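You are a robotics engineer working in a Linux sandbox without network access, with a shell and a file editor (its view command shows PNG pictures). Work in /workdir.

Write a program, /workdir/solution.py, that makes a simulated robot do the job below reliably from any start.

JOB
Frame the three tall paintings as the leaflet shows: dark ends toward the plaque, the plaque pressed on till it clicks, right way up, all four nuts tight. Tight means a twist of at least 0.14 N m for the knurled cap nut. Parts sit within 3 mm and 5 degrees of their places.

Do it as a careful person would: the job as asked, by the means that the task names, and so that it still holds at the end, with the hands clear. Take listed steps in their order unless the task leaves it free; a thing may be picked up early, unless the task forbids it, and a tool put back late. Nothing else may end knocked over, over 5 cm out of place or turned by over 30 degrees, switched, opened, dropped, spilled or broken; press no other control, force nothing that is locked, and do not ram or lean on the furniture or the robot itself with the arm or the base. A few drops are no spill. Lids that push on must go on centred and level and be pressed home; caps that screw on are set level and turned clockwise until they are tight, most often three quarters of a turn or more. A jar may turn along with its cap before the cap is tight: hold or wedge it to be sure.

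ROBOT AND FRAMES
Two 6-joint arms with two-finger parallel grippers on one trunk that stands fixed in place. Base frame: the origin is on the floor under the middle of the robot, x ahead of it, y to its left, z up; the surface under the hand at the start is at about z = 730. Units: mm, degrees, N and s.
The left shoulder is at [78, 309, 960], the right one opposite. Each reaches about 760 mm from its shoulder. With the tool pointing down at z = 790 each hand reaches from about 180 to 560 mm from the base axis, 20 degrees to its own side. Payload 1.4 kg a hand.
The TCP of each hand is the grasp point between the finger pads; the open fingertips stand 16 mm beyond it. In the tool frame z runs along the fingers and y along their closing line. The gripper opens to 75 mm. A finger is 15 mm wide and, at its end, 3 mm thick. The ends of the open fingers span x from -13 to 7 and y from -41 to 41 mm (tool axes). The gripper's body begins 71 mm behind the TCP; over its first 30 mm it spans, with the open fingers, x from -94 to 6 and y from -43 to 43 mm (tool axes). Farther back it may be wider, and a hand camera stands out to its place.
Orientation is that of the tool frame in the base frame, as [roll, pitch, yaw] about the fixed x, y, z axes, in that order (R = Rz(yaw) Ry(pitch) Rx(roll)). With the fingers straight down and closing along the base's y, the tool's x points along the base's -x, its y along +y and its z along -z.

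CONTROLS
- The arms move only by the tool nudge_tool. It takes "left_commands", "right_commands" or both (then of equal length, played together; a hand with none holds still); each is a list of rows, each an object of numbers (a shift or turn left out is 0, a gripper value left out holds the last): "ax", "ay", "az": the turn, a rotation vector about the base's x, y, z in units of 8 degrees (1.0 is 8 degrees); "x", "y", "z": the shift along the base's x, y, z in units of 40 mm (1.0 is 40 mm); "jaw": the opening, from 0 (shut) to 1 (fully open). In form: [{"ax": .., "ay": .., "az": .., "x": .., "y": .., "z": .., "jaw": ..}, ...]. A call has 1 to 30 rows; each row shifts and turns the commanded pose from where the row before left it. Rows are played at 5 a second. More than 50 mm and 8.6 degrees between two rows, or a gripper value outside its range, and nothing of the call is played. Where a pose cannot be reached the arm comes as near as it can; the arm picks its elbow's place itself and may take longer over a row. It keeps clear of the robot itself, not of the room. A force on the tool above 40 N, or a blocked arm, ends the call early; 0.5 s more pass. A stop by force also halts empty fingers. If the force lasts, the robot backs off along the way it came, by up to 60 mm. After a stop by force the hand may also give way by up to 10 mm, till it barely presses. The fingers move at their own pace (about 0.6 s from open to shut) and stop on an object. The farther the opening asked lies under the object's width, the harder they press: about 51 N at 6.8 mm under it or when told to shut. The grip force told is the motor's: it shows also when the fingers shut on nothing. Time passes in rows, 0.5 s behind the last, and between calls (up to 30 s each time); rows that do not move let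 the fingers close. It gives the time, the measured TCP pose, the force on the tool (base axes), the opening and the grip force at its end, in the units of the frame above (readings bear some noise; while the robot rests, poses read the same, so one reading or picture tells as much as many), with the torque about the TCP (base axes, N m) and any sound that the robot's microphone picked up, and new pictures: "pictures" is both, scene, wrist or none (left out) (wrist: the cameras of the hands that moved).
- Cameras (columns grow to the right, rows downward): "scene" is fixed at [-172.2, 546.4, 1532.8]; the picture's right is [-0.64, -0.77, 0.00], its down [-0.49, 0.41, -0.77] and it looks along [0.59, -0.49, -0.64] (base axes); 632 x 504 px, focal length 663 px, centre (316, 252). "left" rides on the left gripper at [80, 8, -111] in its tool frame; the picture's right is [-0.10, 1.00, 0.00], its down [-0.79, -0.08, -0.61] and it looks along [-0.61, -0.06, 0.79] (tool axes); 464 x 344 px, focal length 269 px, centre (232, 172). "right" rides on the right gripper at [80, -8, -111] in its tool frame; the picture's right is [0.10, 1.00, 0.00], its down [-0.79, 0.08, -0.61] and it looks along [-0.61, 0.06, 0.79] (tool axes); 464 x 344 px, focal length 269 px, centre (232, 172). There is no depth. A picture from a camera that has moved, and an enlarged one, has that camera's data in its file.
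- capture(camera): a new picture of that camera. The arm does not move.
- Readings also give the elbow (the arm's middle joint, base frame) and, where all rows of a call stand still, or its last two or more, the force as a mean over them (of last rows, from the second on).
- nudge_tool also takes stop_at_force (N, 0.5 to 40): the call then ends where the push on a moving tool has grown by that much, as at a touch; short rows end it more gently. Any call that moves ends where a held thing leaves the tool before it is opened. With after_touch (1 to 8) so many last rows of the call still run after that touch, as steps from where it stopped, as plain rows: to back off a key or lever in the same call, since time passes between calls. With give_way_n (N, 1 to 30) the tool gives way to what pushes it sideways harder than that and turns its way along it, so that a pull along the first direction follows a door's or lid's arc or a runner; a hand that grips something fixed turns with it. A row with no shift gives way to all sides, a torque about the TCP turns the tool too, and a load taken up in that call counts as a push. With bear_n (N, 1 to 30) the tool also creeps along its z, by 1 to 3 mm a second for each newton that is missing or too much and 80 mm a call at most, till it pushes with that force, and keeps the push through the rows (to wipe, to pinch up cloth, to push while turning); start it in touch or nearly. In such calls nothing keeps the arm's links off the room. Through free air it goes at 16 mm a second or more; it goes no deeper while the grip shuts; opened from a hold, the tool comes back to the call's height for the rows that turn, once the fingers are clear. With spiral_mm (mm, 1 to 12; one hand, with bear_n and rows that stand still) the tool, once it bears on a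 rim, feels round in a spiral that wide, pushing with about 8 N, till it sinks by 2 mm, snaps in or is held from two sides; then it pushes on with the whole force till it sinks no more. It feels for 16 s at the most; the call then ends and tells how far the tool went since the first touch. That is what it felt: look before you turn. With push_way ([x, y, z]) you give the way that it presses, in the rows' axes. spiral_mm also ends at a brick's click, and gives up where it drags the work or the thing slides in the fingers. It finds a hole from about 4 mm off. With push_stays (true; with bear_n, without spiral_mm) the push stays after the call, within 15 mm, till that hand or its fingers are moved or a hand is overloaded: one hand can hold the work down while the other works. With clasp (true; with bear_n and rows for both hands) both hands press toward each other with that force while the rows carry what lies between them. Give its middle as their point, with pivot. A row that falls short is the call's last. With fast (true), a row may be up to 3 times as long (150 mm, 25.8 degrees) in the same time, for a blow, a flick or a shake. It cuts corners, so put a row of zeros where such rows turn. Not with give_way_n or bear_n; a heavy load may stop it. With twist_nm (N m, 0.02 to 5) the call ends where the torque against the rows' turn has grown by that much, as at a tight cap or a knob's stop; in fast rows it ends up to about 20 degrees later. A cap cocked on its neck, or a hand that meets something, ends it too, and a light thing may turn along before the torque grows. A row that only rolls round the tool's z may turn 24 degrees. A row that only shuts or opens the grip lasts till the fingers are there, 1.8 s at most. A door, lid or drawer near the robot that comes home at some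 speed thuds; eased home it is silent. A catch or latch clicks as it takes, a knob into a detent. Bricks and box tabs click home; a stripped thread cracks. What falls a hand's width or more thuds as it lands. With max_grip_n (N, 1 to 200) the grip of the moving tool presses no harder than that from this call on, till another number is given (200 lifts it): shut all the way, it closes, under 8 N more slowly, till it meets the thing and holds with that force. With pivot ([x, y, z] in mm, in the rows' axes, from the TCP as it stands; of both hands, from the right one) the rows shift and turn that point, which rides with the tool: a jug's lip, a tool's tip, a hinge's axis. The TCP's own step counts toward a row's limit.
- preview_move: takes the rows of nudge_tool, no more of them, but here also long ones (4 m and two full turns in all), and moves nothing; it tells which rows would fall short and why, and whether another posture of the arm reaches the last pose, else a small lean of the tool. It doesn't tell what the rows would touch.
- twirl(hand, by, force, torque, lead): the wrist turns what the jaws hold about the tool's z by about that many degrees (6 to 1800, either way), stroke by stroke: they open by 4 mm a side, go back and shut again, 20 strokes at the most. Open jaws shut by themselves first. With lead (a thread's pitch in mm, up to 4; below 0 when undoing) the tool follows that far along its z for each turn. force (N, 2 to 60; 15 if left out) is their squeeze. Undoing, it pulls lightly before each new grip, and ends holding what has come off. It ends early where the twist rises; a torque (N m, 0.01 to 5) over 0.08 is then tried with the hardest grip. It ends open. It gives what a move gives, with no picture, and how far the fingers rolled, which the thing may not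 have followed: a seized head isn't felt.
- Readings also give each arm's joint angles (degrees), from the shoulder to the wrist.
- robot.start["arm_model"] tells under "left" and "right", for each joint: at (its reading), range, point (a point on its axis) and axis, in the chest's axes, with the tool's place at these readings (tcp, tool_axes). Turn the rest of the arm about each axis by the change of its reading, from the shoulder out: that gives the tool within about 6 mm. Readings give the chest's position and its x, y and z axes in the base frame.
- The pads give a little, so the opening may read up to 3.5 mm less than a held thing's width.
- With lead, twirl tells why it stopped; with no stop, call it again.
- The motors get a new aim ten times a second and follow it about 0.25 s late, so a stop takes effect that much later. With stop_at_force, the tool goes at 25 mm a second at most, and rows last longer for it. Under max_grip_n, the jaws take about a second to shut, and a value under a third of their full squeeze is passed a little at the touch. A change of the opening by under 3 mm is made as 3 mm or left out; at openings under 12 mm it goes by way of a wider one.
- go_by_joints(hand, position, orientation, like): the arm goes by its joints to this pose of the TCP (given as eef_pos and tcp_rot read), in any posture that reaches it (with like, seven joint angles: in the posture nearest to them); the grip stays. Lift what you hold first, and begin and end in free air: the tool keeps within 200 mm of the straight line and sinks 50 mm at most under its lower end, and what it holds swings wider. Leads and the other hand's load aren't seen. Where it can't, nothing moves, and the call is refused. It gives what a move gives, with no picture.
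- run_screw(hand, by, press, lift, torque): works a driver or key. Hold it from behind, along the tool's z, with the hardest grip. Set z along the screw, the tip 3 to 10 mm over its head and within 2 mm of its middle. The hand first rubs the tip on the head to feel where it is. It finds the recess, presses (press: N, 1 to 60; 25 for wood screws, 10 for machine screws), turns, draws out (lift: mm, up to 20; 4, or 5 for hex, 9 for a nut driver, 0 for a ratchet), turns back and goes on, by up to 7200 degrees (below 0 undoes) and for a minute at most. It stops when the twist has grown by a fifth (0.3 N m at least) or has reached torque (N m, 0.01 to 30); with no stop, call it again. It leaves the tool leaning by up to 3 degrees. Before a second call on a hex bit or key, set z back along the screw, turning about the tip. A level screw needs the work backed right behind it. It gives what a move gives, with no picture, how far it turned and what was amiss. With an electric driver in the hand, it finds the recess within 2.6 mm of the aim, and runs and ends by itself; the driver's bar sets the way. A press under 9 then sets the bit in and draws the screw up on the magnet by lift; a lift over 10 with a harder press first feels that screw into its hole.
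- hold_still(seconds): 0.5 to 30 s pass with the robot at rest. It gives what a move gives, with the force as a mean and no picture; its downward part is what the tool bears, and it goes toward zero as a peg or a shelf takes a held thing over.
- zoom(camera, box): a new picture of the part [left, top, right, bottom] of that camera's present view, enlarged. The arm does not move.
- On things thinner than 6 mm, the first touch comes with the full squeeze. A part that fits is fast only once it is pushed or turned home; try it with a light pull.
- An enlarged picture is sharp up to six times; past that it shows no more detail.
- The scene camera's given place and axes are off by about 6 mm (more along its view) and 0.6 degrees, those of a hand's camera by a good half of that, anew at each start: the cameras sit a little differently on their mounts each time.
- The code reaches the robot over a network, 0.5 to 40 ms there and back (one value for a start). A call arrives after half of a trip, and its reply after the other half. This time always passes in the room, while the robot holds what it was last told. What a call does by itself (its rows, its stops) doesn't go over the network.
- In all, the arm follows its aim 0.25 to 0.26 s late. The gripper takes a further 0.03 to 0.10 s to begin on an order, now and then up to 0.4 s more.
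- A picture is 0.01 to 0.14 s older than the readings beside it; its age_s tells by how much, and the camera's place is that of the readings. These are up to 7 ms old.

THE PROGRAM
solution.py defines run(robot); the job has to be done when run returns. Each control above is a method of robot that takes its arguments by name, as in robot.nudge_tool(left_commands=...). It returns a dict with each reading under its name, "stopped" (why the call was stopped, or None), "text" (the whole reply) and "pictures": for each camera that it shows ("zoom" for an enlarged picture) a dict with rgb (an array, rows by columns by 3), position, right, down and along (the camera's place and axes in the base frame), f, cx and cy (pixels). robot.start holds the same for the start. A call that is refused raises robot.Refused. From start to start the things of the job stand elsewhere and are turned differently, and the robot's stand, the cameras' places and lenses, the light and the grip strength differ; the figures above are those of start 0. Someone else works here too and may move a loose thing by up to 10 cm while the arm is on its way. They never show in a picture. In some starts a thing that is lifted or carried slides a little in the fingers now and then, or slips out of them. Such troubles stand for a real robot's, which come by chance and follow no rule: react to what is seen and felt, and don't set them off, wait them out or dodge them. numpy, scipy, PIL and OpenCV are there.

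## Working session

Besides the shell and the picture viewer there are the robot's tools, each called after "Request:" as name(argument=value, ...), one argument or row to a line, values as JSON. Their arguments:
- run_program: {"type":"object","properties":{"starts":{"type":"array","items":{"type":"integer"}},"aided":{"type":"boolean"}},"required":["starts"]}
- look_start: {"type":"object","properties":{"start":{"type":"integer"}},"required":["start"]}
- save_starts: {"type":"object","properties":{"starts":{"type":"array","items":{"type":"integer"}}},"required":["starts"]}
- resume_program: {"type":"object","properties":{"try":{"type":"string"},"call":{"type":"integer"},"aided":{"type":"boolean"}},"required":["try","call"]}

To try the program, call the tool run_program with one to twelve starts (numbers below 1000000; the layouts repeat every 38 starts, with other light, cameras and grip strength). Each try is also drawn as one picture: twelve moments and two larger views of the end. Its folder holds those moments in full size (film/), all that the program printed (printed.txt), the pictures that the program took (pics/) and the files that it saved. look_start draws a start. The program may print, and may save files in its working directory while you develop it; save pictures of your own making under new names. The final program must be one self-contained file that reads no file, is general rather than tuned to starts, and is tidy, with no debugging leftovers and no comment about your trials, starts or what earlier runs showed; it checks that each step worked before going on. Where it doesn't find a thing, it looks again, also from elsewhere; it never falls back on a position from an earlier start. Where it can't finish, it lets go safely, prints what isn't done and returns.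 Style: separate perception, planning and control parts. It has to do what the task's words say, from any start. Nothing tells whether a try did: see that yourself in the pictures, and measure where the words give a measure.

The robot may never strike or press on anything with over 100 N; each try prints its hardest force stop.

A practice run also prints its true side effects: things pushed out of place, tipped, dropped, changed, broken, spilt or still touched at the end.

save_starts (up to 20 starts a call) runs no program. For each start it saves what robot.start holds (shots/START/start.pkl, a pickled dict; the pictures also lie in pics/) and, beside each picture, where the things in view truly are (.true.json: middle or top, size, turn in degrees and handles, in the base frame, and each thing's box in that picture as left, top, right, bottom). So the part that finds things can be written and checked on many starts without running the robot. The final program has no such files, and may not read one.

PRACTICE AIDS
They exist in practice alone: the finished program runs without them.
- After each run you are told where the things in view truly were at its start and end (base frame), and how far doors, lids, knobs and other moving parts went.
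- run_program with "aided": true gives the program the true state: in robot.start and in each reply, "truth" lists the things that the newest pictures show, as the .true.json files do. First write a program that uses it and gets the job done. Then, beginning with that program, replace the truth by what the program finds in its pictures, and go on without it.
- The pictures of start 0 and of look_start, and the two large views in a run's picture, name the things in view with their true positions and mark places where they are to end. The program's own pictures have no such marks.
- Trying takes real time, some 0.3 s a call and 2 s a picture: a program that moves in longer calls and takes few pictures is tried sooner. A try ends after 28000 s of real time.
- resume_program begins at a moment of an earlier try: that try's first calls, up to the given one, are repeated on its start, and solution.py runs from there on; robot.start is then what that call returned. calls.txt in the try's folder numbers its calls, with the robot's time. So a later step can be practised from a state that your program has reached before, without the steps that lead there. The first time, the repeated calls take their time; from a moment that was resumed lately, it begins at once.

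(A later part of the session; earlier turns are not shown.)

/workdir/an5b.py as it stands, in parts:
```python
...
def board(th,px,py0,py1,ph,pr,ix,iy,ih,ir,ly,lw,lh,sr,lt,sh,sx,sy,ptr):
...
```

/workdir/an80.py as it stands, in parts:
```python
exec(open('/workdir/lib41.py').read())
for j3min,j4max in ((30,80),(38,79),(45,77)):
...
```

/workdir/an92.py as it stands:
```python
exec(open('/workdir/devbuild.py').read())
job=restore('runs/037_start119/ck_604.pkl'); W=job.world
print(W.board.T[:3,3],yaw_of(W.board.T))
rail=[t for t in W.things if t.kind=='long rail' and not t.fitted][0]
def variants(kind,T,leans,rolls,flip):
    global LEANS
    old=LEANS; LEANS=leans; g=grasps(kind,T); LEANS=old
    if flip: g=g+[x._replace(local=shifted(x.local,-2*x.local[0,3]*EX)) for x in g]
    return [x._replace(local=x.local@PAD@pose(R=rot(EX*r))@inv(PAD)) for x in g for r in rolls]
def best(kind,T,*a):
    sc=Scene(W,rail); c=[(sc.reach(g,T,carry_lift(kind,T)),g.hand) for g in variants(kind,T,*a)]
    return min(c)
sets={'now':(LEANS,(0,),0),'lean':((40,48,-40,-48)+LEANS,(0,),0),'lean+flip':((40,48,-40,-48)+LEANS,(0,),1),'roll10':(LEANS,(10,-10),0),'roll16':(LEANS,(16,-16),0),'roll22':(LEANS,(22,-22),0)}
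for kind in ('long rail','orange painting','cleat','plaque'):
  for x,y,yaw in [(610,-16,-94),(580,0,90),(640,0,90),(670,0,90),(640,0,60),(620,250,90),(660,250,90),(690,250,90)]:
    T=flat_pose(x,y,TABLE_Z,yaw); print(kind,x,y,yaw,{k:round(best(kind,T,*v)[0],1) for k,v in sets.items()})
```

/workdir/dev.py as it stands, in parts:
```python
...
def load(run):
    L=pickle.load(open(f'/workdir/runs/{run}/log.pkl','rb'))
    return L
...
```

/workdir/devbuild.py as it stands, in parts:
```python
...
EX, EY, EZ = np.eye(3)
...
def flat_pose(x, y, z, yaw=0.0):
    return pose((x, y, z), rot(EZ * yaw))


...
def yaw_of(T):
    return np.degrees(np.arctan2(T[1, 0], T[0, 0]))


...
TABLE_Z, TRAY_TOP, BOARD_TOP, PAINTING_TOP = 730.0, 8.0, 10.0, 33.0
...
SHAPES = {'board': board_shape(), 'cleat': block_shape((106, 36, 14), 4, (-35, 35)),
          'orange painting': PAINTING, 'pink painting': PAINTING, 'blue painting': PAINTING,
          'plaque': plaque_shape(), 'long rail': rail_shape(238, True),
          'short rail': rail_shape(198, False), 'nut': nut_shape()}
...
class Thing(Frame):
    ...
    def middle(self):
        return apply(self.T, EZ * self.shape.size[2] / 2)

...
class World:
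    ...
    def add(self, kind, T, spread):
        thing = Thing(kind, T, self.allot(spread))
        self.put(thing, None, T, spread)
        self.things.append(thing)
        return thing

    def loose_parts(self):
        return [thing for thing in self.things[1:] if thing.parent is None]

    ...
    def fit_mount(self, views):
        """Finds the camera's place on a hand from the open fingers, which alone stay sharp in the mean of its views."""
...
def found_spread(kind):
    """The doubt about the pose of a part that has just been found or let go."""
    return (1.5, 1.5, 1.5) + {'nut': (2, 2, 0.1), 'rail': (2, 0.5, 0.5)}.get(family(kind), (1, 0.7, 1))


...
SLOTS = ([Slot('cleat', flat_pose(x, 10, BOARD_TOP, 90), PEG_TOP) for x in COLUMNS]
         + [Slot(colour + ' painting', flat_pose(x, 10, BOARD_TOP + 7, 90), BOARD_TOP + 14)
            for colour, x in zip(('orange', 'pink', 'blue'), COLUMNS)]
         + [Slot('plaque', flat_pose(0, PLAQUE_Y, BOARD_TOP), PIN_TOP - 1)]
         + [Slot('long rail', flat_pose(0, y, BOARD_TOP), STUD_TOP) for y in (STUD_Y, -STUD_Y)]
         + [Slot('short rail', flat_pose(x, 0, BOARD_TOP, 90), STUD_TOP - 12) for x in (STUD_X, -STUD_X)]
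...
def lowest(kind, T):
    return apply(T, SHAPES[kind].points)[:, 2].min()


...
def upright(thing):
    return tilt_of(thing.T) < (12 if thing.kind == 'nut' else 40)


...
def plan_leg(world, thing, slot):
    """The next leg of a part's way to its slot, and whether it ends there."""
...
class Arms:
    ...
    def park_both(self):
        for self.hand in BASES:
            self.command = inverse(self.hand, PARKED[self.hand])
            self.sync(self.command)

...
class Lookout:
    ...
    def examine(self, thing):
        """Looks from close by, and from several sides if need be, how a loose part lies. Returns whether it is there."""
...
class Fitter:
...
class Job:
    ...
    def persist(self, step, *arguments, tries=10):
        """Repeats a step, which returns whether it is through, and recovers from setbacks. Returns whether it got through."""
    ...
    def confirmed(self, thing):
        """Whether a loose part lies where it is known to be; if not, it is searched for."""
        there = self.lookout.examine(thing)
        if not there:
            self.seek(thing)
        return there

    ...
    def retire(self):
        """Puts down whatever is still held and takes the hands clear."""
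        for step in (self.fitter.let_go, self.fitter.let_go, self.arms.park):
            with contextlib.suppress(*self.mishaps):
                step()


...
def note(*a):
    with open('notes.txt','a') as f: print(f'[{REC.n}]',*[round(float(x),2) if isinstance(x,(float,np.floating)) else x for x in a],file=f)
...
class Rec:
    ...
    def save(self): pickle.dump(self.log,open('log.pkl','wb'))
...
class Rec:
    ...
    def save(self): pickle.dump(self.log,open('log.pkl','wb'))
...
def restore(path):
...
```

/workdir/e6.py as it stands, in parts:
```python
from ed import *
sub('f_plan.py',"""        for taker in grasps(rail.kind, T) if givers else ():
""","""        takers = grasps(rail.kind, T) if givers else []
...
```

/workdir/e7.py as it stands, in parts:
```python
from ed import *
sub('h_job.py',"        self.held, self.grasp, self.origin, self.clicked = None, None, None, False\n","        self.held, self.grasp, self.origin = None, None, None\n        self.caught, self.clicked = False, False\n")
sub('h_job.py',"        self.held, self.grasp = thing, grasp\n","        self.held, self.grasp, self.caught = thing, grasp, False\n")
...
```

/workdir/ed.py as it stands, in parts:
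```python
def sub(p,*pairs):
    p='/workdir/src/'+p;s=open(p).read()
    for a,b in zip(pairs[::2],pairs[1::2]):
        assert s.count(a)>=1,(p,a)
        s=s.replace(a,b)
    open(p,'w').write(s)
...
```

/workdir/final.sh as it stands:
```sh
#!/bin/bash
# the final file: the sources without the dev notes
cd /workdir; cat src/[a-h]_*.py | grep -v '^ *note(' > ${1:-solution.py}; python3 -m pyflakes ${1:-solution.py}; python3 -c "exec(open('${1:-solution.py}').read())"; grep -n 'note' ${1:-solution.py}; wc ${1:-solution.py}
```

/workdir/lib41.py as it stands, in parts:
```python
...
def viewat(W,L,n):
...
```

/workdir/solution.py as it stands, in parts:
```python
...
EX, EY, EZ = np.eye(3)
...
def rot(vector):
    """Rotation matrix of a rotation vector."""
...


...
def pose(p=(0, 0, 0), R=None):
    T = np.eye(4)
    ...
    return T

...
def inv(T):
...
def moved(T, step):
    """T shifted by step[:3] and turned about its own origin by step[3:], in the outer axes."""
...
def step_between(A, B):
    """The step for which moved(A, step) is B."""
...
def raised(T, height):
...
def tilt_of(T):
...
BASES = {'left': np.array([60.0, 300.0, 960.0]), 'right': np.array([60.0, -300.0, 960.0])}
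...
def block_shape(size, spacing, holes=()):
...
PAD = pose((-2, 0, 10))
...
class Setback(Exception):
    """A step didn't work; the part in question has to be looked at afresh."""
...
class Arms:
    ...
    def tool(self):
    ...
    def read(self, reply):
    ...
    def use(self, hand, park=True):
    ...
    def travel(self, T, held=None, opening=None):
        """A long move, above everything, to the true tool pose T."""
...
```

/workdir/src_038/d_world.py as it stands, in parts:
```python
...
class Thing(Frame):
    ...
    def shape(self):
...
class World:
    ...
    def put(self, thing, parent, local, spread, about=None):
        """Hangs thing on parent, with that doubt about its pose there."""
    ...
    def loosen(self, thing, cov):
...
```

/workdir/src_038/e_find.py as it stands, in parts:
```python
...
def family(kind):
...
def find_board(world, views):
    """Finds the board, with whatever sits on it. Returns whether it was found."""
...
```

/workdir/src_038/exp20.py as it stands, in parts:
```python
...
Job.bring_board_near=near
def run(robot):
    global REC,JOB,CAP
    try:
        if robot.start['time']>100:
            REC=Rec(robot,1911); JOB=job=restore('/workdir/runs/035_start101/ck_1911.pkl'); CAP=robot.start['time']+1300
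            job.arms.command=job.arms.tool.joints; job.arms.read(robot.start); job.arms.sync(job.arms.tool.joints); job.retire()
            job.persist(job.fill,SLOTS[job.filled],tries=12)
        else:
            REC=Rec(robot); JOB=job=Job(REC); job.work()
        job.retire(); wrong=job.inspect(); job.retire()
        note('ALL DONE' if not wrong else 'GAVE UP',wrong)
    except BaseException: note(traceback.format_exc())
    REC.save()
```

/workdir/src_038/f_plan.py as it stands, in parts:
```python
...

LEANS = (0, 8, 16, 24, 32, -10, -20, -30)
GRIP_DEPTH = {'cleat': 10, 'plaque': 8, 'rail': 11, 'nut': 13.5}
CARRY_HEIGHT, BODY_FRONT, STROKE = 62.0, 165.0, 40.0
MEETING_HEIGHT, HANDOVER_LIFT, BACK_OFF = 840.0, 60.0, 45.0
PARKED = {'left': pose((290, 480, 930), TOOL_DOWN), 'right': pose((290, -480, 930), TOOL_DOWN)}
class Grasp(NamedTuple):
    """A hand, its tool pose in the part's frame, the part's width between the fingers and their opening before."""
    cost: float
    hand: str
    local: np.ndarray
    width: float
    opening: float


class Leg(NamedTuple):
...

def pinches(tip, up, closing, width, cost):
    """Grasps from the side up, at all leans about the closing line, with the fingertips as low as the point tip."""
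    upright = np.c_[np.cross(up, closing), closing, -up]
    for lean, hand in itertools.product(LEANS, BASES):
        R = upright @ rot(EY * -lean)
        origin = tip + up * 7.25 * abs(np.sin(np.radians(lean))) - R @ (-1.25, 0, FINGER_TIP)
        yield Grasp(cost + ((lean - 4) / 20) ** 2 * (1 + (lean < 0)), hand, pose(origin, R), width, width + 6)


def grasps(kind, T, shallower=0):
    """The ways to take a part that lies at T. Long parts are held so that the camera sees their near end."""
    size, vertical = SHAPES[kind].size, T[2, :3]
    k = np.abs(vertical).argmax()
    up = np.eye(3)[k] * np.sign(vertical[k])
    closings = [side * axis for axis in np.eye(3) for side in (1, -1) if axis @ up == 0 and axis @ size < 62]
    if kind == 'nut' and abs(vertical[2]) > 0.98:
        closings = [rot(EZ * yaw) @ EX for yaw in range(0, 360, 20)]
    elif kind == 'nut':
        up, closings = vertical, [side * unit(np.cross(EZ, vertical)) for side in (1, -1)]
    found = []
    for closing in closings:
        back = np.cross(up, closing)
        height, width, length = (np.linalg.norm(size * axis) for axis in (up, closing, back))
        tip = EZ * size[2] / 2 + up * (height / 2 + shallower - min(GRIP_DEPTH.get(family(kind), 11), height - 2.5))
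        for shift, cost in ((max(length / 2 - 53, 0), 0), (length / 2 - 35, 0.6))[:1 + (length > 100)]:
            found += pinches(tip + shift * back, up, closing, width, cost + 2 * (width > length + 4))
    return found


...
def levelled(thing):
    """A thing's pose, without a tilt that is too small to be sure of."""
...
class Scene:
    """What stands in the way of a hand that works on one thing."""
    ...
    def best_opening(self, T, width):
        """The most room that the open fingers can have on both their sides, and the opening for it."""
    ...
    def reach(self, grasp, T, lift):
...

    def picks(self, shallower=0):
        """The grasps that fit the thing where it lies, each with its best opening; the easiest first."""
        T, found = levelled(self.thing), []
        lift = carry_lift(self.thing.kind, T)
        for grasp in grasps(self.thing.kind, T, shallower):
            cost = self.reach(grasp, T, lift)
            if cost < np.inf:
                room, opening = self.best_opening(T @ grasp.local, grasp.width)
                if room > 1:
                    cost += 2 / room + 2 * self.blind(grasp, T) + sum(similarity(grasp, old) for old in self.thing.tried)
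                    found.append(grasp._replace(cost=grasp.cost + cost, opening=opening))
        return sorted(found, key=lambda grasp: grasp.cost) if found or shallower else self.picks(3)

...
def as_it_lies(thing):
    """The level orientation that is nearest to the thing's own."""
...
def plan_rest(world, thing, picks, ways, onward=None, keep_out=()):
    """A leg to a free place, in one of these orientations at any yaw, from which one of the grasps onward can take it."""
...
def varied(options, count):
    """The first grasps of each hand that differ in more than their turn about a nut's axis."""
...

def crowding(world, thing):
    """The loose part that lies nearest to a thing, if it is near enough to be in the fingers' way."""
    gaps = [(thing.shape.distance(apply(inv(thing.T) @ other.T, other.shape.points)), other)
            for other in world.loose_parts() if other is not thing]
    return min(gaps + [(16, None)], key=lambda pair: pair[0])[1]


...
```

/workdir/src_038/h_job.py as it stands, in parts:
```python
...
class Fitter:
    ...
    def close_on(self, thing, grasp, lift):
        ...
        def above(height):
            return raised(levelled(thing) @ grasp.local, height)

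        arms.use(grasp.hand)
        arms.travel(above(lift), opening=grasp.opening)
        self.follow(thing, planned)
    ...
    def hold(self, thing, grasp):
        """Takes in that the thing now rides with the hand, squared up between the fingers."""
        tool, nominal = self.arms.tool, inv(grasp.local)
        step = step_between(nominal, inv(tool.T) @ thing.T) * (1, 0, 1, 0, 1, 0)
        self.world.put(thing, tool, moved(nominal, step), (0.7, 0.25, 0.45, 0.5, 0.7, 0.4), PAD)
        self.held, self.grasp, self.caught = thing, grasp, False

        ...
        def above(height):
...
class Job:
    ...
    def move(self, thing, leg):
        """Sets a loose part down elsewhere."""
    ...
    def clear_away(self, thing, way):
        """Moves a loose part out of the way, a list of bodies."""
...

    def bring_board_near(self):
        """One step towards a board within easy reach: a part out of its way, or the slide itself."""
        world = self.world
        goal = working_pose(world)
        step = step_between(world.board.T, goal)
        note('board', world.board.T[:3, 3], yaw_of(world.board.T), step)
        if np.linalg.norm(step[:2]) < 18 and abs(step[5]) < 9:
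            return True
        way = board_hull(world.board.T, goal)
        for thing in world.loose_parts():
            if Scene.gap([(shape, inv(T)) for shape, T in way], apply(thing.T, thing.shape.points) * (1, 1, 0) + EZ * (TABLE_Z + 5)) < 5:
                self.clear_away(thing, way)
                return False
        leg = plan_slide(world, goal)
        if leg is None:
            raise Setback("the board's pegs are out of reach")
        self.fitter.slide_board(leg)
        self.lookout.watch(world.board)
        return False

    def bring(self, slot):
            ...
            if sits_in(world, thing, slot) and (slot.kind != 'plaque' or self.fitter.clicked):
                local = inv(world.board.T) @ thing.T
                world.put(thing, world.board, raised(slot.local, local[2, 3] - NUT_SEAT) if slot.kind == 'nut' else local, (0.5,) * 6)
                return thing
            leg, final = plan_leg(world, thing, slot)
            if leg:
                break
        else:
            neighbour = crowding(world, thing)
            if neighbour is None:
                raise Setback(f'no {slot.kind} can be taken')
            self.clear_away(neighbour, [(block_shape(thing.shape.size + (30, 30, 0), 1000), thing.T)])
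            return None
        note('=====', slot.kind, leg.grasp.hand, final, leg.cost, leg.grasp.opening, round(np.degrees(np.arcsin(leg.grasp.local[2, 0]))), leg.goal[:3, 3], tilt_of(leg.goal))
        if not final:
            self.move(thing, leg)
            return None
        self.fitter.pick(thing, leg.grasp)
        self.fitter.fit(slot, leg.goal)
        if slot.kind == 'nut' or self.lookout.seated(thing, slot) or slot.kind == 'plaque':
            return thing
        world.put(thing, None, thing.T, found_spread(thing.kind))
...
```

```bash
cd /workdir
cat ed.py | head -20; python3 - <<'E'
import sys; sys.path.insert(0,'/workdir')
def sub(f,*pairs):
    p='/workdir/src/'+f; s=open(p).read()
    for a,b in zip(pairs[::2],pairs[1::2]):
        assert s.count(a)==1,(s.count(a),a); s=s.replace(a,b)
    open(p,'w').write(s)
sub('f_plan.py',
"LEANS = (0, 8, 16, 24, 32, -10, -20, -30)\n",
"LEANS = (0, 8, 16, 24, 32, -10, -20, -30)\n# For a part beyond easy reach: further leans about the closing line, and cants to the side.\nFAR_LEANS, FAR_CANTS = (*LEANS, 40, 47), (0, 10, -10, 16, -16, 22, -22)\n",
'''    """A hand, its tool pose in the part's frame, the part's width between the fingers and their opening before."""
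''','''    """A hand, its tool pose in the part's frame, the part's width between the fingers and their opening before.

    The hand comes turned from that pose by cant; the part may then tip between the fingers until it is square to them.
    """
''',
"    opening: float\n","    opening: float\n    cant: np.ndarray = np.eye(4)\n",
"def pinches(tip, up, closing, width, cost):","def pinches(tip, up, closing, width, cost, leans=LEANS):",
"itertools.product(LEANS, BASES)","itertools.product(leans, BASES)",
"def grasps(kind, T, shallower=0):","def grasps(kind, T, shallower=0, far=False):",
'''        tip = EZ * size[2] / 2 + up * (height / 2 + shallower - min(GRIP_DEPTH.get(family(kind), 11), height - 2.5))
        for shift, cost in ((max(length / 2 - 53, 0), 0), (length / 2 - 35, 0.6))[:1 + (length > 100)]:
            found += pinches(tip + shift * back, up, closing, width, cost + 2 * (width > length + 4))
''','''        depth = min(GRIP_DEPTH.get(family(kind), 11), height - 2.5) - shallower
        shifts = ((max(length / 2 - 53, 0), 0), (length / 2 - 35, 0.6))[:1 + (length > 100)]
        cants = [cant for cant in FAR_CANTS if depth - width / 2 * np.sin(np.radians(abs(cant))) > 3.5] if far else [0]
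        for (shift, cost), cant in itertools.product(shifts, cants):
            tip = EZ * size[2] / 2 + up * (height / 2 - depth) + shift * back
            turn, cost = pose(tip, rot(back * cant)) @ pose(-tip), cost + 2 * (width > length + 4) + (cant / 12) ** 2
            found += [grasp._replace(cant=turn) for grasp in pinches(tip, up, closing, width, cost, FAR_LEANS if far else LEANS)]
''',
"    def picks(self, shallower=0):","    def picks(self, shallower=0, far=False):",
'''        for grasp in grasps(self.thing.kind, T, shallower):
            cost = self.reach(grasp, T, lift)
            if cost < np.inf:
                room, opening = self.best_opening(T @ grasp.local, grasp.width)
                if room > 1:
''','''        for grasp in grasps(self.thing.kind, T, shallower, far):
            cost = self.reach(grasp, T @ grasp.cant, lift)
            if cost < np.inf:
                room, opening = self.best_opening(T @ grasp.cant @ grasp.local, grasp.width)
                if room > (3 if far else 1):
''',
"else self.picks(3)","else self.picks(3, far)",
'''def crowding(world, thing):''','''def plan_fetch(world, thing):
    """A leg that brings a part from beyond easy reach to where it can be taken as usual; or None."""
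    picks = Scene(world, thing).picks(far=True)[:12]
    onward = varied(sorted(grasps(thing.kind, thing.T), key=lambda grasp: grasp.cost), 6)
    return plan_rest(world, thing, picks, as_it_lies(thing), onward) if picks else None


def crowding(world, thing):''')
sub('h_job.py',
"            return raised(levelled(thing) @ grasp.local, height)\n\n        arms.use(grasp.hand)\n        arms.travel(above(lift)","            return raised(levelled(thing) @ grasp.cant @ grasp.local, height)\n\n        arms.use(grasp.hand)\n        arms.travel(above(lift)",
'''        tool, nominal = self.arms.tool, inv(grasp.local)
        step = step_between(nominal, inv(tool.T) @ thing.T) * (1, 0, 1, 0, 1, 0)
        self.world.put(thing, tool, moved(nominal, step), (0.7, 0.25, 0.45, 0.5, 0.7, 0.4), PAD)
''','''        tool, nominal = self.arms.tool, inv(grasp.cant @ grasp.local)
        step = step_between(nominal, inv(tool.T) @ thing.T) * (1, 0, 1, 0, 1, 0)
        tipping = step_between(nominal, inv(grasp.local)) / 2
        self.world.put(thing, tool, moved(nominal, step + tipping), (0.7, 0.25, 0.45, 0.5, 0.7, 0.4), PAD)
        self.world.loosen(thing, np.outer(tipping, tipping))
''',
'''            neighbour = crowding(world, thing)
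            if neighbour is None:
                raise Setback(f'no {slot.kind} can be taken')
            self.clear_away(neighbour, [(block_shape(thing.shape.size + (30, 30, 0), 1000), thing.T)])
            return None
''','''            self.make_takeable(thing)
            return None
''',
'''    def bring_board_near(self):''','''    def make_takeable(self, thing):
        """For a part that can't be taken as usual: clears a neighbour away, or else fetches the part nearer."""
        if neighbour := crowding(self.world, thing):
            self.clear_away(neighbour, [(block_shape(thing.shape.size + (30, 30, 0), 1000), thing.T)])
        elif leg := plan_fetch(self.world, thing):
            note('===== fetch', thing.kind, leg.grasp.hand, leg.cost, tilt_of(leg.grasp.cant), round(np.degrees(np.arcsin(leg.grasp.local[2, 0]))), leg.goal[:3, 3])
            self.move(thing, leg)
        else:
            raise Setback(f'no {thing.kind} can be taken')

    def bring_board_near(self):''')
E
grep -n -A22 'def find_board' src/e_find.py; grep -n -A7 'def loosen\|def put\|def assembly\|def add' src/d_world.py; grep -n -A14 '^class Thing' src/d_world.py; grep -n 'self.board\b' src/d_world.py
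```

```text
def sub(p,*pairs):
    p='/workdir/src/'+p;s=open(p).read()
    for a,b in zip(pairs[::2],pairs[1::2]):
        assert s.count(a)>=1,(p,a)
        s=s.replace(a,b)
    open(p,'w').write(s)
def between(p,a,b,new):
    p='/workdir/src/'+p;s=open(p).read();i=s.index(a);j=s.index(b,i+1) if b else len(s)
    open(p,'w').write(s[:i]+new+s[j:])
327:def find_board(world, views):
328-    """Finds the board, with whatever sits on it. Returns whether it was found."""
329-    table = TableMap([world.aim(view) for view in views], BOARD_TOP, world.casts)
330-    names = {family(thing.kind) for thing in world.assembly()}
331-    likeness, trials = np.max([table.likeness(name) for name in names], axis=0), [(0, None)]
332-    for _, x, y, yaw in best_rectangles(likeness, *world.board.shape.size[:2], 2):
333-        for turn in (0, 180, 90, 270):
334-            T = flat_pose(x, y, TABLE_Z, yaw + turn)
335-            if len(names) == 1 or abs(wrap(yaw + turn - yaw_of(world.board.T))) < 60:
336-                trials.append((fit_board(copy.deepcopy(world), views, T), T))
337-        if max(match for match, _ in trials) > 0.6:
338-            break
339-    match, T = max(trials, key=lambda trial: trial[0])
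340-    return match > 0.55 and fit_board(world, views, T) > 0.55
162:    def add(self, kind, T, spread):
163-        thing = Thing(kind, T, self.allot(spread))
164-        self.put(thing, None, T, spread)
165-        self.things.append(thing)
166-        return thing
167-
168-    def loose_parts(self):
169-        return [thing for thing in self.things[1:] if thing.parent is None]
--
171:    def assembly(self):
172-        """The board and what has been fitted to it."""
173-        return [self.board] + [thing for thing in self.things if thing.parent is self.board]
174-
175-    def whole(self, thing):
176-        """A thing's shape with all that sits on it, and the bodies of all else."""
177-        riders, shape = [other for other in self.things if other.parent is thing], Shape(thing.shape.size)
178-        for part, T in [(thing.shape, np.eye(4))] + [(rider.shape, rider.local) for rider in riders]:
--
182:    def put(self, thing, parent, local, spread, about=None):
183-        """Hangs thing on parent, with that doubt about its pose there."""
184-        thing.parent, thing.local = parent, local
185-        self.forget(thing.columns, thing.doubt(spread, about))
186-
187:    def loosen(self, thing, cov):
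188-        self.cov[np.ix_(thing.columns, thing.columns)] += cov
189-
190-    def bodies(self, but=None):
191-        return [(thing.shape, thing.T) for thing in self.things if thing is not but]
192-
193-    def fit_mount(self, views):
194-        """Finds the camera's place on a hand from the open fingers, which alone stay sharp in the mean of its views."""
60:class Thing(Frame):
61-    """The board or a part. It keeps the grasps tried on it where it lies, and whether it was searched for or set down."""
62-
63-    def __init__(self, kind, local, columns):
64-        super().__init__(None, local, columns)
65-        self.kind, self.tried, self.sought, self.relayed, self.fitted = kind, [], False, False, False
66-
67-    @property
68-    def shape(self):
69-        return SHAPES[self.kind]
70-
71-    @property
72-    def middle(self):
73-        return apply(self.T, EZ * self.shape.size[2] / 2)
74-
151:        self.board = self.add('board', flat_pose(0, 0, 0), np.ones(6))
173:        return [self.board] + [thing for thing in self.things if thing.parent is self.board]
```

```bash
cd /workdir && (echo "import os; os.environ['OPENBLAS_NUM_THREADS']='1'"; cat src/[a-h]_*.py src/dev_main.py src/exp20.py) > devbuild.py && cat > an93.py <<'E'
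exec(open('/workdir/devbuild.py').read())
def note(*a): pass
for ck,kind,slot,poses in (('ck_604','long rail',SLOTS[8],[(610,-16,-94,0),(640,0,90,0),(665,0,90,0),(620,0,90,90)]),('ck_273','orange painting',SLOTS[3],[(590,0,90,0),(610,-16,-94,0),(640,0,60,0)]),('ck_125','cleat',SLOTS[0],[(610,-16,-94,0),(640,0,60,0)]),('ck_421','plaque',SLOTS[6],[(650,0,90,0)]),('ck_781','nut',SLOTS[11],[(640,0,0,0),(660,0,0,0)])):
    job=restore(f'runs/037_start119/{ck}.pkl'); W=job.world
    thing=[t for t in W.things if t.kind==kind and not t.fitted][0]; thing.tried=[]
    for x,y,yaw,side in poses:
        T=flat_pose(x,y,0,yaw)@pose(R=rot(EX*side)); T=raised(T,TABLE_Z-lowest(kind,T)); W.put(thing,None,T,found_spread(kind))
        t=time.time(); leg,final=plan_leg(W,thing,slot); t1=time.time(); f=plan_fetch(W,thing)
        print(kind,x,y,yaw,side,'usual',leg and round(leg.cost,1),'| fetch',f and (round(f.cost,1),f.grasp.hand,round(tilt_of(f.grasp.cant)),round(np.degrees(np.arcsin(f.grasp.local[2,0]))),f.grasp.opening,f.goal[:3,3].round().tolist()),round(t1-t,1),round(time.time()-t1,1),flush=True)
E
timeout 400 python3 an93.py
```

```text
long rail 610 -16 -94 0 usual None | fetch (np.float64(3.8), 'right', 16, -16, np.float64(32.0), [538.0, -216.0, 738.0]) 1.5 0.8
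long rail 640 0 90 0 usual None | fetch (np.float64(6.1), 'right', 22, -24, np.float64(32.0), [538.0, -216.0, 738.0]) 1.5 0.6
long rail 665 0 90 0 usual None | fetch (np.float64(8.6), 'right', 22, -32, np.float64(32.0), [538.0, -216.0, 738.0]) 1.5 0.4
long rail 620 0 90 90 usual None | fetch (np.float64(11.6), 'right', 16, 0, np.float64(34.0), [350.0, 248.0, 739.0]) 0.0 0.7
orange painting 590 0 90 0 usual None | fetch (np.float64(5.4), 'right', 10, -32, np.float64(64.0), [474.0, -264.0, 738.0]) 0.8 0.6
orange painting 610 -16 -94 0 usual None | fetch (np.float64(6.3), 'right', 10, -40, np.float64(64.0), [474.0, -264.0, 738.0]) 0.8 0.5
orange painting 640 0 60 0 usual None | fetch (np.float64(6.7), 'right', 0, -47, np.float64(64.0), [490.0, -280.0, 738.0]) 0.8 0.4
cleat 610 -16 -94 0 usual None | fetch (np.float64(6.6), 'right', 10, -40, np.float64(50.0), [474.0, -280.0, 738.0]) 1.7 0.7
cleat 640 0 60 0 usual None | fetch (np.float64(7.5), 'right', 0, -47, np.float64(50.0), [474.0, -280.0, 738.0]) 1.8 0.7
plaque 650 0 90 0 usual None | fetch None 5.2 0.1
nut 640 0 0 0 usual None | fetch (np.float64(7.2), 'right', 10, -47, np.float64(33.0), [554.0, -216.0, 738.0]) 12.7 3.7
nut 660 0 0 0 usual None | fetch (np.float64(9.5), 'left', 10, -47, np.float64(33.0), [442.0, 152.0, 738.0]) 13.1 3.5
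```

```bash
cd /workdir && python3 - <<'E'
s=open('src/exp20.py').read()
s=s[:s.index('def run(robot):')]+'''
def forced(job,kind,cant,lean):
    W=job.world
    for thing in sorted([t for t in W.things if t.kind==kind and upright(t)],key=lambda t:-t.middle[0]):
        if not job.confirmed(thing): return False
        picks=[g for g in Scene(W,thing).picks(far=True) if abs(tilt_of(g.cant)-cant)<1 and abs(-np.degrees(np.arcsin(g.local[2,0]))-lean)<9][:12]
        onward=varied(sorted(grasps(thing.kind,thing.T),key=lambda g:g.cost),6)
        leg=picks and plan_rest(W,thing,picks,as_it_lies(thing),onward)
        if not leg: continue
        note('FORCED',kind,tilt_of(leg.grasp.cant),-np.degrees(np.arcsin(leg.grasp.local[2,0])),leg.grasp.hand,leg.goal[:3,3],yaw_of(leg.goal))
        job.move(thing,leg); ok=job.lookout.examine(thing)
        note('RESULT',ok,thing.middle,step_between(leg.goal,thing.T)); return True
    note('NOPLAN',kind,cant,lean); return True
_sd=Fitter.set_down
def sd(self,goal): note('INHAND',self.arms.opening-self.grasp.width,step_between(inv(self.grasp.local),self.held.local)); _sd(self,goal)
Fitter.set_down=sd
def run(robot):
    global REC,JOB,CAP
    try:
        REC=Rec(robot); JOB=job=Job(REC); W=job.world
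        if robot.start['time']>100:
            CAP=robot.start['time']+700
            W.put(W.board,None,flat_pose(414,-44,730,-91),np.ones(6))
            for slot in SLOTS[:8]:
                t=W.add(slot.kind,np.eye(4),np.ones(6)); W.put(t,W.board,slot.local,(0.8,0.8,0.7,0.5,0.4,0.5)); t.fitted=True
            job.filled=8; job.arms.park_both(); note('stock',job.persist(job.lookout.take_stock,tries=2),[(t.kind,t.middle) for t in W.loose_parts()])
            W.things[:]=[t for t in W.things if t.kind!='cleat']
            note('FILLED',job.persist(job.fill,SLOTS[8],tries=12))
        else:
            job.arms.park_both(); job.persist(job.lookout.take_stock,tries=2)
            for a in (('long rail',22,24),('short rail',16,16),('blue painting',10,34),('cleat',10,40),('nut',0,47),('orange painting',0,50)):
                job.persist(forced,job,*a,tries=2)
        job.retire()
    except BaseException: note(traceback.format_exc())
    REC.save()
'''
open('src/exp21.py','w').write(s)
E
./build.sh exp21
```

```text
(no output)
```

Request:
run_program(
  starts=[5,7,21],
)

```text
start 5: the program ran to its end; ended at 361 s after 281 calls; force stops 0; side effects: none; picture: runs/041_start5/film.png
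truly, at the start (base frame, mm): frame back board middle [536.0, -42.0, 752.0], turned -93.0 degrees; mounting cleat middle [452.0, -218.0, 745.0], turned -90.0 degrees; tall orange painting middle [600.0, -310.0, 746.0], turned -90.0 degrees; mounting cleat middle [452.0, -284.0, 745.0], turned -90.0 degrees; tall pink painting middle [600.0, -392.0, 746.0], turned -90.0 degrees; mounting cleat middle [452.0, -350.0, 745.0], turned -90.0 degrees; tall blue painting middle [600.0, -228.0, 746.0], turned -90.0 degrees; long frame rail middle [546.0, 347.0, 750.0], turned -1.0 degrees; short frame rail middle [560.0, 290.0, 750.0], turned 4.0 degrees; long frame rail middle [367.0, 233.0, 742.0], turned 94.0 degrees; short frame rail middle [543.0, 203.0, 750.0], turned -1.0 degrees; title plaque middle [452.0, -408.0, 745.0], turned 0.0 degrees; knurled cap nut middle [420.0, 234.0, 746.0], turned 105.0 degrees; knurled cap nut middle [498.0, 161.0, 746.0], turned -154.0 degrees; knurled cap nut middle [568.0, 155.0, 746.0], turned 30.0 degrees; knurled cap nut middle [623.0, 144.0, 746.0], turned -91.0 degrees
truly, at the end (base frame, mm): frame back board middle [536.0, -42.0, 752.0], turned -93.0 degrees; mounting cleat middle [452.0, -218.0, 745.0], turned -90.0 degrees; tall orange painting middle [600.0, -310.0, 746.0], turned -90.0 degrees; mounting cleat middle [452.0, -284.0, 745.0], turned -90.0 degrees; tall pink painting middle [600.0, -392.0, 746.0], turned -90.0 degrees; mounting cleat middle [452.0, -350.0, 745.0], turned -90.0 degrees; tall blue painting middle [600.0, -228.0, 746.0], turned -90.0 degrees; long frame rail middle [368.0, -48.0, 742.0], turned -89.0 degrees; short frame rail middle [550.0, 289.0, 750.0], turned 1.0 degrees; long frame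 rail middle [367.0, 233.0, 742.0], turned 94.0 degrees; short frame rail middle [543.0, 203.0, 750.0], turned -1.0 degrees; title plaque middle [452.0, -408.0, 745.0], turned 0.0 degrees; knurled cap nut middle [420.0, 234.0, 746.0], turned 105.0 degrees; knurled cap nut middle [498.0, 161.0, 746.0], turned -154.0 degrees; knurled cap nut middle [568.0, 155.0, 746.0], turned 30.0 degrees; knurled cap nut middle [444.0, 142.0, 746.0], turned -91.0 degrees

start 7: the program ran to its end; ended at 460 s after 348 calls; force stops 0; side effects: none; picture: runs/041_start7/film.png
truly, at the start (base frame, mm): frame back board middle [576.0, -95.0, 752.0], turned -88.0 degrees; mounting cleat middle [405.0, -240.0, 745.0], turned 163.0 degrees; tall orange painting middle [600.0, -360.0, 746.0], turned -90.0 degrees; mounting cleat middle [452.0, -334.0, 745.0], turned -90.0 degrees; tall pink painting middle [600.0, -442.0, 746.0], turned -90.0 degrees; mounting cleat middle [452.0, -400.0, 745.0], turned -90.0 degrees; tall blue painting middle [600.0, -278.0, 746.0], turned -90.0 degrees; long frame rail middle [512.0, 342.0, 750.0], turned 3.0 degrees; short frame rail middle [430.0, 247.0, 750.0], turned -173.0 degrees; long frame rail middle [514.0, 294.0, 750.0], turned 3.0 degrees; short frame rail middle [518.0, 198.0, 750.0], turned 3.0 degrees; title plaque middle [403.0, -464.0, 745.0], turned 15.0 degrees; knurled cap nut middle [386.0, 175.0, 746.0], turned -160.0 degrees; knurled cap nut middle [491.0, 121.0, 746.0], turned -23.0 degrees; knurled cap nut middle [548.0, 124.0, 746.0], turned -175.0 degrees; knurled cap nut middle [609.0, 168.0, 746.0], turned 28.0 degrees
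truly, at the end (base frame, mm): frame back board middle [576.0, -95.0, 752.0], turned -88.0 degrees; mounting cleat middle [358.0, -231.0, 737.0], turned -180.0 degrees; tall orange painting middle [600.0, -360.0, 746.0], turned -90.0 degrees; mounting cleat middle [452.0, -334.0, 745.0], turned -90.0 degrees; tall pink painting middle [600.0, -442.0, 746.0], turned -90.0 degrees; mounting cleat middle [452.0, -400.0, 745.0], turned -90.0 degrees; tall blue painting middle [600.0, -278.0, 746.0], turned -90.0 degrees; long frame rail middle [512.0, 342.0, 750.0], turned 3.0 degrees; short frame rail middle [430.0, 247.0, 750.0], turned -173.0 degrees; long frame rail middle [471.0, 74.0, 742.0], turned 0.0 degrees; short frame rail middle [517.0, 201.0, 750.0], turned 30.0 degrees; title plaque middle [403.0, -464.0, 745.0], turned 15.0 degrees; knurled cap nut middle [386.0, 175.0, 746.0], turned -160.0 degrees; knurled cap nut middle [491.0, 121.0, 746.0], turned -23.0 degrees; knurled cap nut middle [548.0, 124.0, 746.0], turned -175.0 degrees; knurled cap nut middle [423.0, 6.0, 738.0], turned 28.0 degrees
Trying again: the arm was stopped (stopped in row 8 (left hand): the held thing left the tool; the commanded pose is now the measured one)

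start 21: the program ran to its end; ended at 405 s after 309 calls; force stops 0; side effects: none; picture: runs/041_start21/film.png
truly, at the start (base frame, mm): frame back board middle [529.0, 19.0, 752.0], turned -90.0 degrees; mounting cleat middle [424.0, -144.0, 745.0], turned 91.0 degrees; tall orange painting middle [600.0, -260.0, 746.0], turned -90.0 degrees; mounting cleat middle [452.0, -234.0, 745.0], turned -90.0 degrees; tall pink painting middle [600.0, -342.0, 746.0], turned -90.0 degrees; mounting cleat middle [452.0, -300.0, 745.0], turned -90.0 degrees; tall blue painting middle [600.0, -178.0, 746.0], turned -90.0 degrees; long frame rail middle [530.0, 411.0, 750.0], turned 0.0 degrees; short frame rail middle [530.0, 315.0, 750.0], turned 0.0 degrees; long frame rail middle [530.0, 363.0, 750.0], turned 0.0 degrees; short frame rail middle [530.0, 267.0, 750.0], turned 0.0 degrees; title plaque middle [453.0, -368.0, 745.0], turned -72.0 degrees; knurled cap nut middle [372.0, 292.0, 738.0], turned 147.0 degrees; knurled cap nut middle [503.0, 210.0, 746.0], turned -90.0 degrees; knurled cap nut middle [557.0, 226.0, 746.0], turned -99.0 degrees; knurled cap nut middle [609.0, 185.0, 746.0], turned 83.0 degrees
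truly, at the end (base frame, mm): frame back board middle [529.0, 19.0, 752.0], turned -90.0 degrees; mounting cleat middle [358.0, -121.0, 737.0], turned 180.0 degrees; tall orange painting middle [600.0, -260.0, 746.0], turned -90.0 degrees; mounting cleat middle [452.0, -234.0, 745.0], turned -90.0 degrees; tall pink painting middle [600.0, -342.0, 746.0], turned -90.0 degrees; mounting cleat middle [452.0, -300.0, 745.0], turned -90.0 degrees; tall blue painting middle [600.0, -178.0, 746.0], turned -90.0 degrees; long frame rail middle [530.0, 411.0, 750.0], turned 0.0 degrees; long frame rail middle [470.0, 359.0, 750.0], turned 1.0 degrees; short frame rail middle [359.0, 138.0, 742.0], turned -90.0 degrees; title plaque middle [453.0, -368.0, 745.0], turned -72.0 degrees; knurled cap nut middle [503.0, 210.0, 746.0], turned -90.0 degrees; knurled cap nut middle [557.0, 226.0, 746.0], turned -99.0 degrees; knurled cap nut middle [440.0, 201.0, 746.0], turned 143.0 degrees; frame rail board middle [530.0, 305.0, 734.0], turned -90.0 degrees; canvas board middle [530.0, -260.0, 734.0], turned -90.0 degrees
```

```bash
cd /workdir; for d in runs/041_start*; do echo $d; grep -h 'FORCED\|RESULT\|NOPLAN\|INHAND\|SETBACK\|!!\|Error' $d/notes.txt | cut -c1-130; done
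```

```text
runs/041_start21
[101] FORCED long rail 22.0 16.0 left [458. 360. 738.] 0.0
[117] INHAND -1.0 [-0.64 -2.1   1.32  6.03 -1.12 -1.1 ]
[134] RESULT True [454.59 361.21 751.03] [-3.47  1.24  1.03  0.14  0.26  0.74]
[142] FORCED short rail 16.0 8.0 left [346. 136. 730.] -90.0
[159] INHAND -0.7 [ 0.14  1.31 -1.06 -2.81 -0.52  0.02]
[176] RESULT True [344.68 137.61 741.91] [-1.33  1.61 -0.09  0.02  0.05 -0.07]
[189] NOPLAN blue painting 10 34
[201] FORCED cleat 10.0 32.0 right [ 346. -120.  730.] 90.0
[217] INHAND -1.0 [-1.18  0.57  1.12 -4.71 -1.08  2.71]
[235] RESULT True [ 345.32 -122.08  736.81] [-0.68 -2.08 -0.19  0.06 -0.01 -0.07]
[250] FORCED nut 0.0 40.0 left [426.  200.  737.9] 60.0
[271] INHAND -2.7 [-0.4  -0.01  0.75  0.03  2.28 -0.02]
[297] RESULT True [426.03 202.01 746.  ] [ 0.    2.01  0.11 -0.    0.17  0.21]
[306] NOPLAN orange painting 0 50
runs/041_start5
[101] FORCED long rail 22.0 16.0 left [378. -56. 730.] 90.0
[118] INHAND -0.9 [ 2.63  1.47  3.89 -3.01 -0.13  0.49]
[139] RESULT True [376.19 -51.82 741.75] [-1.84  4.16 -0.25 -0.11  0.14  0.05]
[143] FORCED short rail 16.0 8.0 left [570. 280. 738.] 0.0
[160] INHAND -0.9 [ 1.19  0.79  2.07 -0.93  1.41 -0.45]
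[181] RESULT True [566.46 281.37 749.96] [-3.53  1.3  -0.04 -0.33 -0.01  0.36]
[194] NOPLAN blue painting 10 34
[206] NOPLAN cleat 10 40
[221] FORCED nut 0.0 40.0 left [458.  136.  737.9] 0.0
[243] INHAND -1.4 [-0.21  0.14  0.21 -0.12 -0.31  0.04]
[269] RESULT True [457.04 136.5  746.15] [-0.98  0.5   0.25 -0.01  0.17 -0.05]
[278] NOPLAN orange painting 0 50
runs/041_start7
[105] FORCED long rail 22.0 16.0 left [474.  72. 730.] 0.0
[122] INHAND -0.9 [ 0.11  1.56  3.09 -2.4  -0.7   0.01]
[143] RESULT True [470.9   72.94 741.94] [-3.11  0.89 -0.06 -0.24  0.04 -0.17]
[151] FORCED short rail 16.0 8.0 left [522. 200. 738.] 30.0
[166] !! nudge_tool stopped in row 8 (left hand): the held thing left the tool; the commanded pose is now the measured one ['stopp
[168] SETBACK the arm was stopped (stopped in row 8 (left hand): the held thing left the tool; the commanded pose is now the measu
[176] FORCED short rail 16.0 8.0 left [522. 200. 738.] 30.0
[194] INHAND -0.8 [-0.01  0.26  0.42 -0.46 -0.62 -0.41]
[211] RESULT True [516.5  200.35 749.9 ] [-5.48  0.31 -0.1  -0.16 -0.12  0.03]
[220] NOPLAN blue painting 10 34
[236] FORCED cleat 10.0 32.0 right [ 362. -232.  730.] 90.0
[254] INHAND -1.0 [-0.5   0.46  0.55 -4.29 -0.28  2.42]
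[271] RESULT True [ 359.23 -232.58  736.79] [-2.76 -0.58 -0.21 -0.01 -0.04  0.28]
[286] FORCED nut 0.0 40.0 left [426.    8.  729.9] 0.0
[310] INHAND -1.2 [-0.97  0.05  0.08 -0.05 -1.27  0.02]
[336] RESULT True [424.24   4.43 737.95] [-1.78 -3.58  0.05 -0.07  0.11 -0.33]
[345] NOPLAN orange painting 0 50
```

```bash
cd /workdir; sed -n 864,871p runs/040_start157/calls.txt | tr '\n' ';'
```

```text
864 1151.4 s capture;865 1157.6 s nudge_tool;866 1158.4 s go_by_joints;867 1159.4 s hold_still;868 1159.4 s capture;869 1162.9 s nudge_tool;870 1163.7 s go_by_joints;871 1164.7 s hold_still;
```

Request:
resume_program(
  try="040_start157",
  call=868,
)

```text
start 157: the program ran to its end; ended at 1860 s after 601 calls; force stops 0; side effects: none; picture: runs/042_start157/film.png
truly, at the start (base frame, mm): frame back board middle [536.0, -42.0, 752.0], turned -93.0 degrees; mounting cleat middle [452.0, -218.0, 745.0], turned -90.0 degrees; tall orange painting middle [600.0, -310.0, 746.0], turned -90.0 degrees; mounting cleat middle [452.0, -284.0, 745.0], turned -90.0 degrees; tall pink painting middle [600.0, -392.0, 746.0], turned -90.0 degrees; mounting cleat middle [452.0, -350.0, 745.0], turned -90.0 degrees; tall blue painting middle [600.0, -228.0, 746.0], turned -90.0 degrees; long frame rail middle [546.0, 347.0, 750.0], turned -1.0 degrees; short frame rail middle [560.0, 290.0, 750.0], turned 4.0 degrees; long frame rail middle [367.0, 233.0, 742.0], turned 94.0 degrees; short frame rail middle [543.0, 203.0, 750.0], turned -1.0 degrees; title plaque middle [452.0, -408.0, 745.0], turned 0.0 degrees; knurled cap nut middle [420.0, 234.0, 746.0], turned 105.0 degrees; knurled cap nut middle [498.0, 161.0, 746.0], turned -154.0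 degrees; knurled cap nut middle [568.0, 155.0, 746.0], turned 30.0 degrees; knurled cap nut middle [623.0, 144.0, 746.0], turned -91.0 degrees
truly, at the end (base frame, mm): frame back board middle [414.0, -44.0, 752.0], turned -91.0 degrees; tall orange painting middle [423.0, 19.0, 755.0], turned -91.0 degrees; tall pink painting middle [424.0, -44.0, 755.0], turned -90.0 degrees; tall blue painting middle [422.0, -108.0, 755.0], turned -91.0 degrees; long frame rail middle [610.0, -16.0, 742.0], turned -94.0 degrees; short frame rail middle [560.0, 290.0, 750.0], turned 4.0 degrees; long frame rail middle [503.0, -44.0, 753.0], turned 90.0 degrees; short frame rail middle [543.0, 203.0, 750.0], turned -1.0 degrees; title plaque middle [348.0, -43.0, 748.0], turned -91.0 degrees; knurled cap nut middle [420.0, 235.0, 746.0], turned 105.0 degrees; knurled cap nut middle [498.0, 161.0, 746.0], turned -154.0 degrees; knurled cap nut middle [568.0, 155.0, 746.0], turned 30.0 degrees; knurled cap nut middle [623.0, 144.0, 746.0], turned -91.0 degrees; canvas board middle [530.0, -310.0, 734.0], turned -90.0 degrees; red tea towel middle [777.0, -465.0, 748.0], its own corners [[814.0, -429.0, 731.0], [726.0, -396.0, 754.0], [690.0, -437.0, 733.0], [782.0, -594.0, 731.0]], 33% lying open; frame rail board middle [544.0, 241.0, 734.0], turned -91.0 degrees
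```

```bash
cd /workdir; grep -h 'stock\|=====\|FILLED\|INHAND\|SETBACK\|!!\|Error\|examine\|seated' runs/042*/notes.txt | cut -c1-150 | head -30
```

```text
[563] stock False []
    note('FILLED',job.persist(job.fill,SLOTS[8],tries=12))
```

```bash
cd /workdir; cut -c1-160 runs/042_start157/notes.txt | head -8; grep -n -A16 'def fit_board' src/e_find.py; grep -n -A22 'def find_fixtures' src/e_find.py; grep -n -A14 'def colour_cast' src/e_find.py; cat > an94.py <<'E'
exec(open('/workdir/lib41.py').read())
def note(*a): print(*a)
L=pickle.load(open('runs/042_start157/log.pkl','rb'))
W=World(); W.put(W.board,None,flat_pose(414,-44,730,-91),np.ones(6))
for slot in SLOTS[:8]:
    t=W.add(slot.kind,np.eye(4),np.ones(6)); W.put(t,W.board,slot.local,(0.8,0.8,0.7,0.5,0.4,0.5)); t.fitted=True
views=[viewat(W,L,n) for n in L if L[n][0]=='capture'][:22]
for hand in BASES: W.fit_mount([v for v in views if v.hand==hand])
_fb=fit_board
def fit_board(w,v,T): m=_fb(w,v,T); print('fit',T[:3,3],yaw_of(T),m,w.board.T[:3,3]); return m
print(find_board(W,views))
print(fit_board(W,views,flat_pose(414,-44,730,-91)))
E
timeout 300 python3 an94.py
```

```text
[563] stock False []
[600] Traceback (most recent call last):
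  File "solution.py", line 2660, in run
    note('FILLED',job.persist(job.fill,SLOTS[8],tries=12))
                  ~~~~~~~~~~~^^^^^^^^^^^^^^^^^^^^^^^^^^^^
  File "solution.py", line 2370, in persist
    if step(*arguments):
       ~~~~^^^^^^^^^^^^
320:def fit_board(world, views, T):
321-    """Puts the board near T and calibrates the arms on it. Returns how well it matches the views."""
322-    world.put(world.board, None, T, (12, 12, 0.15, 0.05, 0.05, 5))
323-    views = best_views([world.aim(view) for view in views], world.board.shape, T, 12)
324-    return match_of(world.absorb(views, world.assembly(), least=0.5).sum(0)) or 0
325-
326-
327-def find_board(world, views):
328-    """Finds the board, with whatever sits on it. Returns whether it was found."""
329-    table = TableMap([world.aim(view) for view in views], BOARD_TOP, world.casts)
330-    names = {family(thing.kind) for thing in world.assembly()}
331-    likeness, trials = np.max([table.likeness(name) for name in names], axis=0), [(0, None)]
332-    for _, x, y, yaw in best_rectangles(likeness, *world.board.shape.size[:2], 2):
333-        for turn in (0, 180, 90, 270):
334-            T = flat_pose(x, y, TABLE_Z, yaw + turn)
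335-            if len(names) == 1 or abs(wrap(yaw + turn - yaw_of(world.board.T))) < 60:
336-                trials.append((fit_board(copy.deepcopy(world), views, T), T))
278:def find_fixtures(world, views):
279-    """Finds the mat, the trays and the bare table beside them by their colours. The leaflet stands at the mat's far end."""
280-    table = TableMap([world.aim(view) for view in views], TRAY_TOP, world.casts)
281-    covered = np.any([footprint(thing.shape, thing.T, 8) for thing in world.things], axis=0)
282-    for name, height in (('mat', 0), ('green tray', TRAY_TOP), ('yellow tray', TRAY_TOP)):
283-        cells = cv2.morphologyEx(np.uint8((table.likeness(name) > 0.5) & ~covered), cv2.MORPH_OPEN, np.ones((3, 3)))
284-        count, labels = cv2.connectedComponents(cv2.dilate(cells, np.ones((21, 21), np.uint8)))
285-        if count < 2:
286-            return False
287-        cells = (cells > 0) & (labels == np.bincount(labels[cells > 0]).argmax())
288-        (x, y), size, yaw = cv2.minAreaRect(np.float32(np.c_[MAP_X[cells], MAP_Y[cells]]))
289-        world.fixtures[name] = block_shape((*np.subtract(size, height), height + 1), 1000), flat_pose(x, y, TABLE_Z - 1, yaw)
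290-    shape, T = world.fixtures['mat']
291-    near = pose((apply(T, shape.corners())[:, 0].min(), T[1, 3], TABLE_Z))
292-    world.fixtures['leaflet'] = block_shape((100, 560, 400), 1000), near @ pose((400, 0, -10), rot(EY * 12))
293-    world.table = IN_REACH & (MAP_X > near[0, 3] - 45) & (np.abs(MAP_Y - near[1, 3]) < 570)
294-    rags = cv2.morphologyEx(np.uint8((table.saturation > 0.5) & ~covered), cv2.MORPH_OPEN, np.ones((15, 15)))
295-    beside = footprint(*world.fixtures['green tray'], 120) | footprint(*world.fixtures['yellow tray'], 120)
296-    world.bare = beside & table.seen & (np.abs(MAP_X - near[0, 3] - 140) < 155) & (cv2.dilate(rags, np.ones((51, 51))) == 0)
297-    return True
298-
299-
300-def feel_ground(world, thing):
313:def colour_cast(views, board):
314-    """The colour that a camera gives to the grey board, as logarithms about their mean."""
315-    points = apply(board.T, grid(range(-100, 101, 10), range(-45, 90, 10), [BOARD_TOP]))
316-    logs = np.log(np.concatenate([view.sample(view.project(points)[0][None])[0][view.shows(points)] for view in views]) + 8)
317-    return np.median(logs - logs.mean(1)[:, None], axis=0) if len(logs) else np.zeros(3)
318-
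319-
320-def fit_board(world, views, T):
321-    """Puts the board near T and calibrates the arms on it. Returns how well it matches the views."""
322-    world.put(world.board, None, T, (12, 12, 0.15, 0.05, 0.05, 5))
323-    views = best_views([world.aim(view) for view in views], world.board.shape, T, 12)
324-    return match_of(world.absorb(views, world.assembly(), least=0.5).sum(0)) or 0
325-
326-
327-def find_board(world, views):
fit [ 436. -562.  730.] -90.00000000000001 0.2665372557239329 [ 430.85 -568.72  730.  ]
fit [538. 286. 730.] -90.00000000000001 0.14856047648683976 [555.06 292.21 730.  ]
False
fit [414. -44. 730.] -91.0 0.7026800571259932 [420.91 -46.5  730.  ]
0.7026800571259932
```

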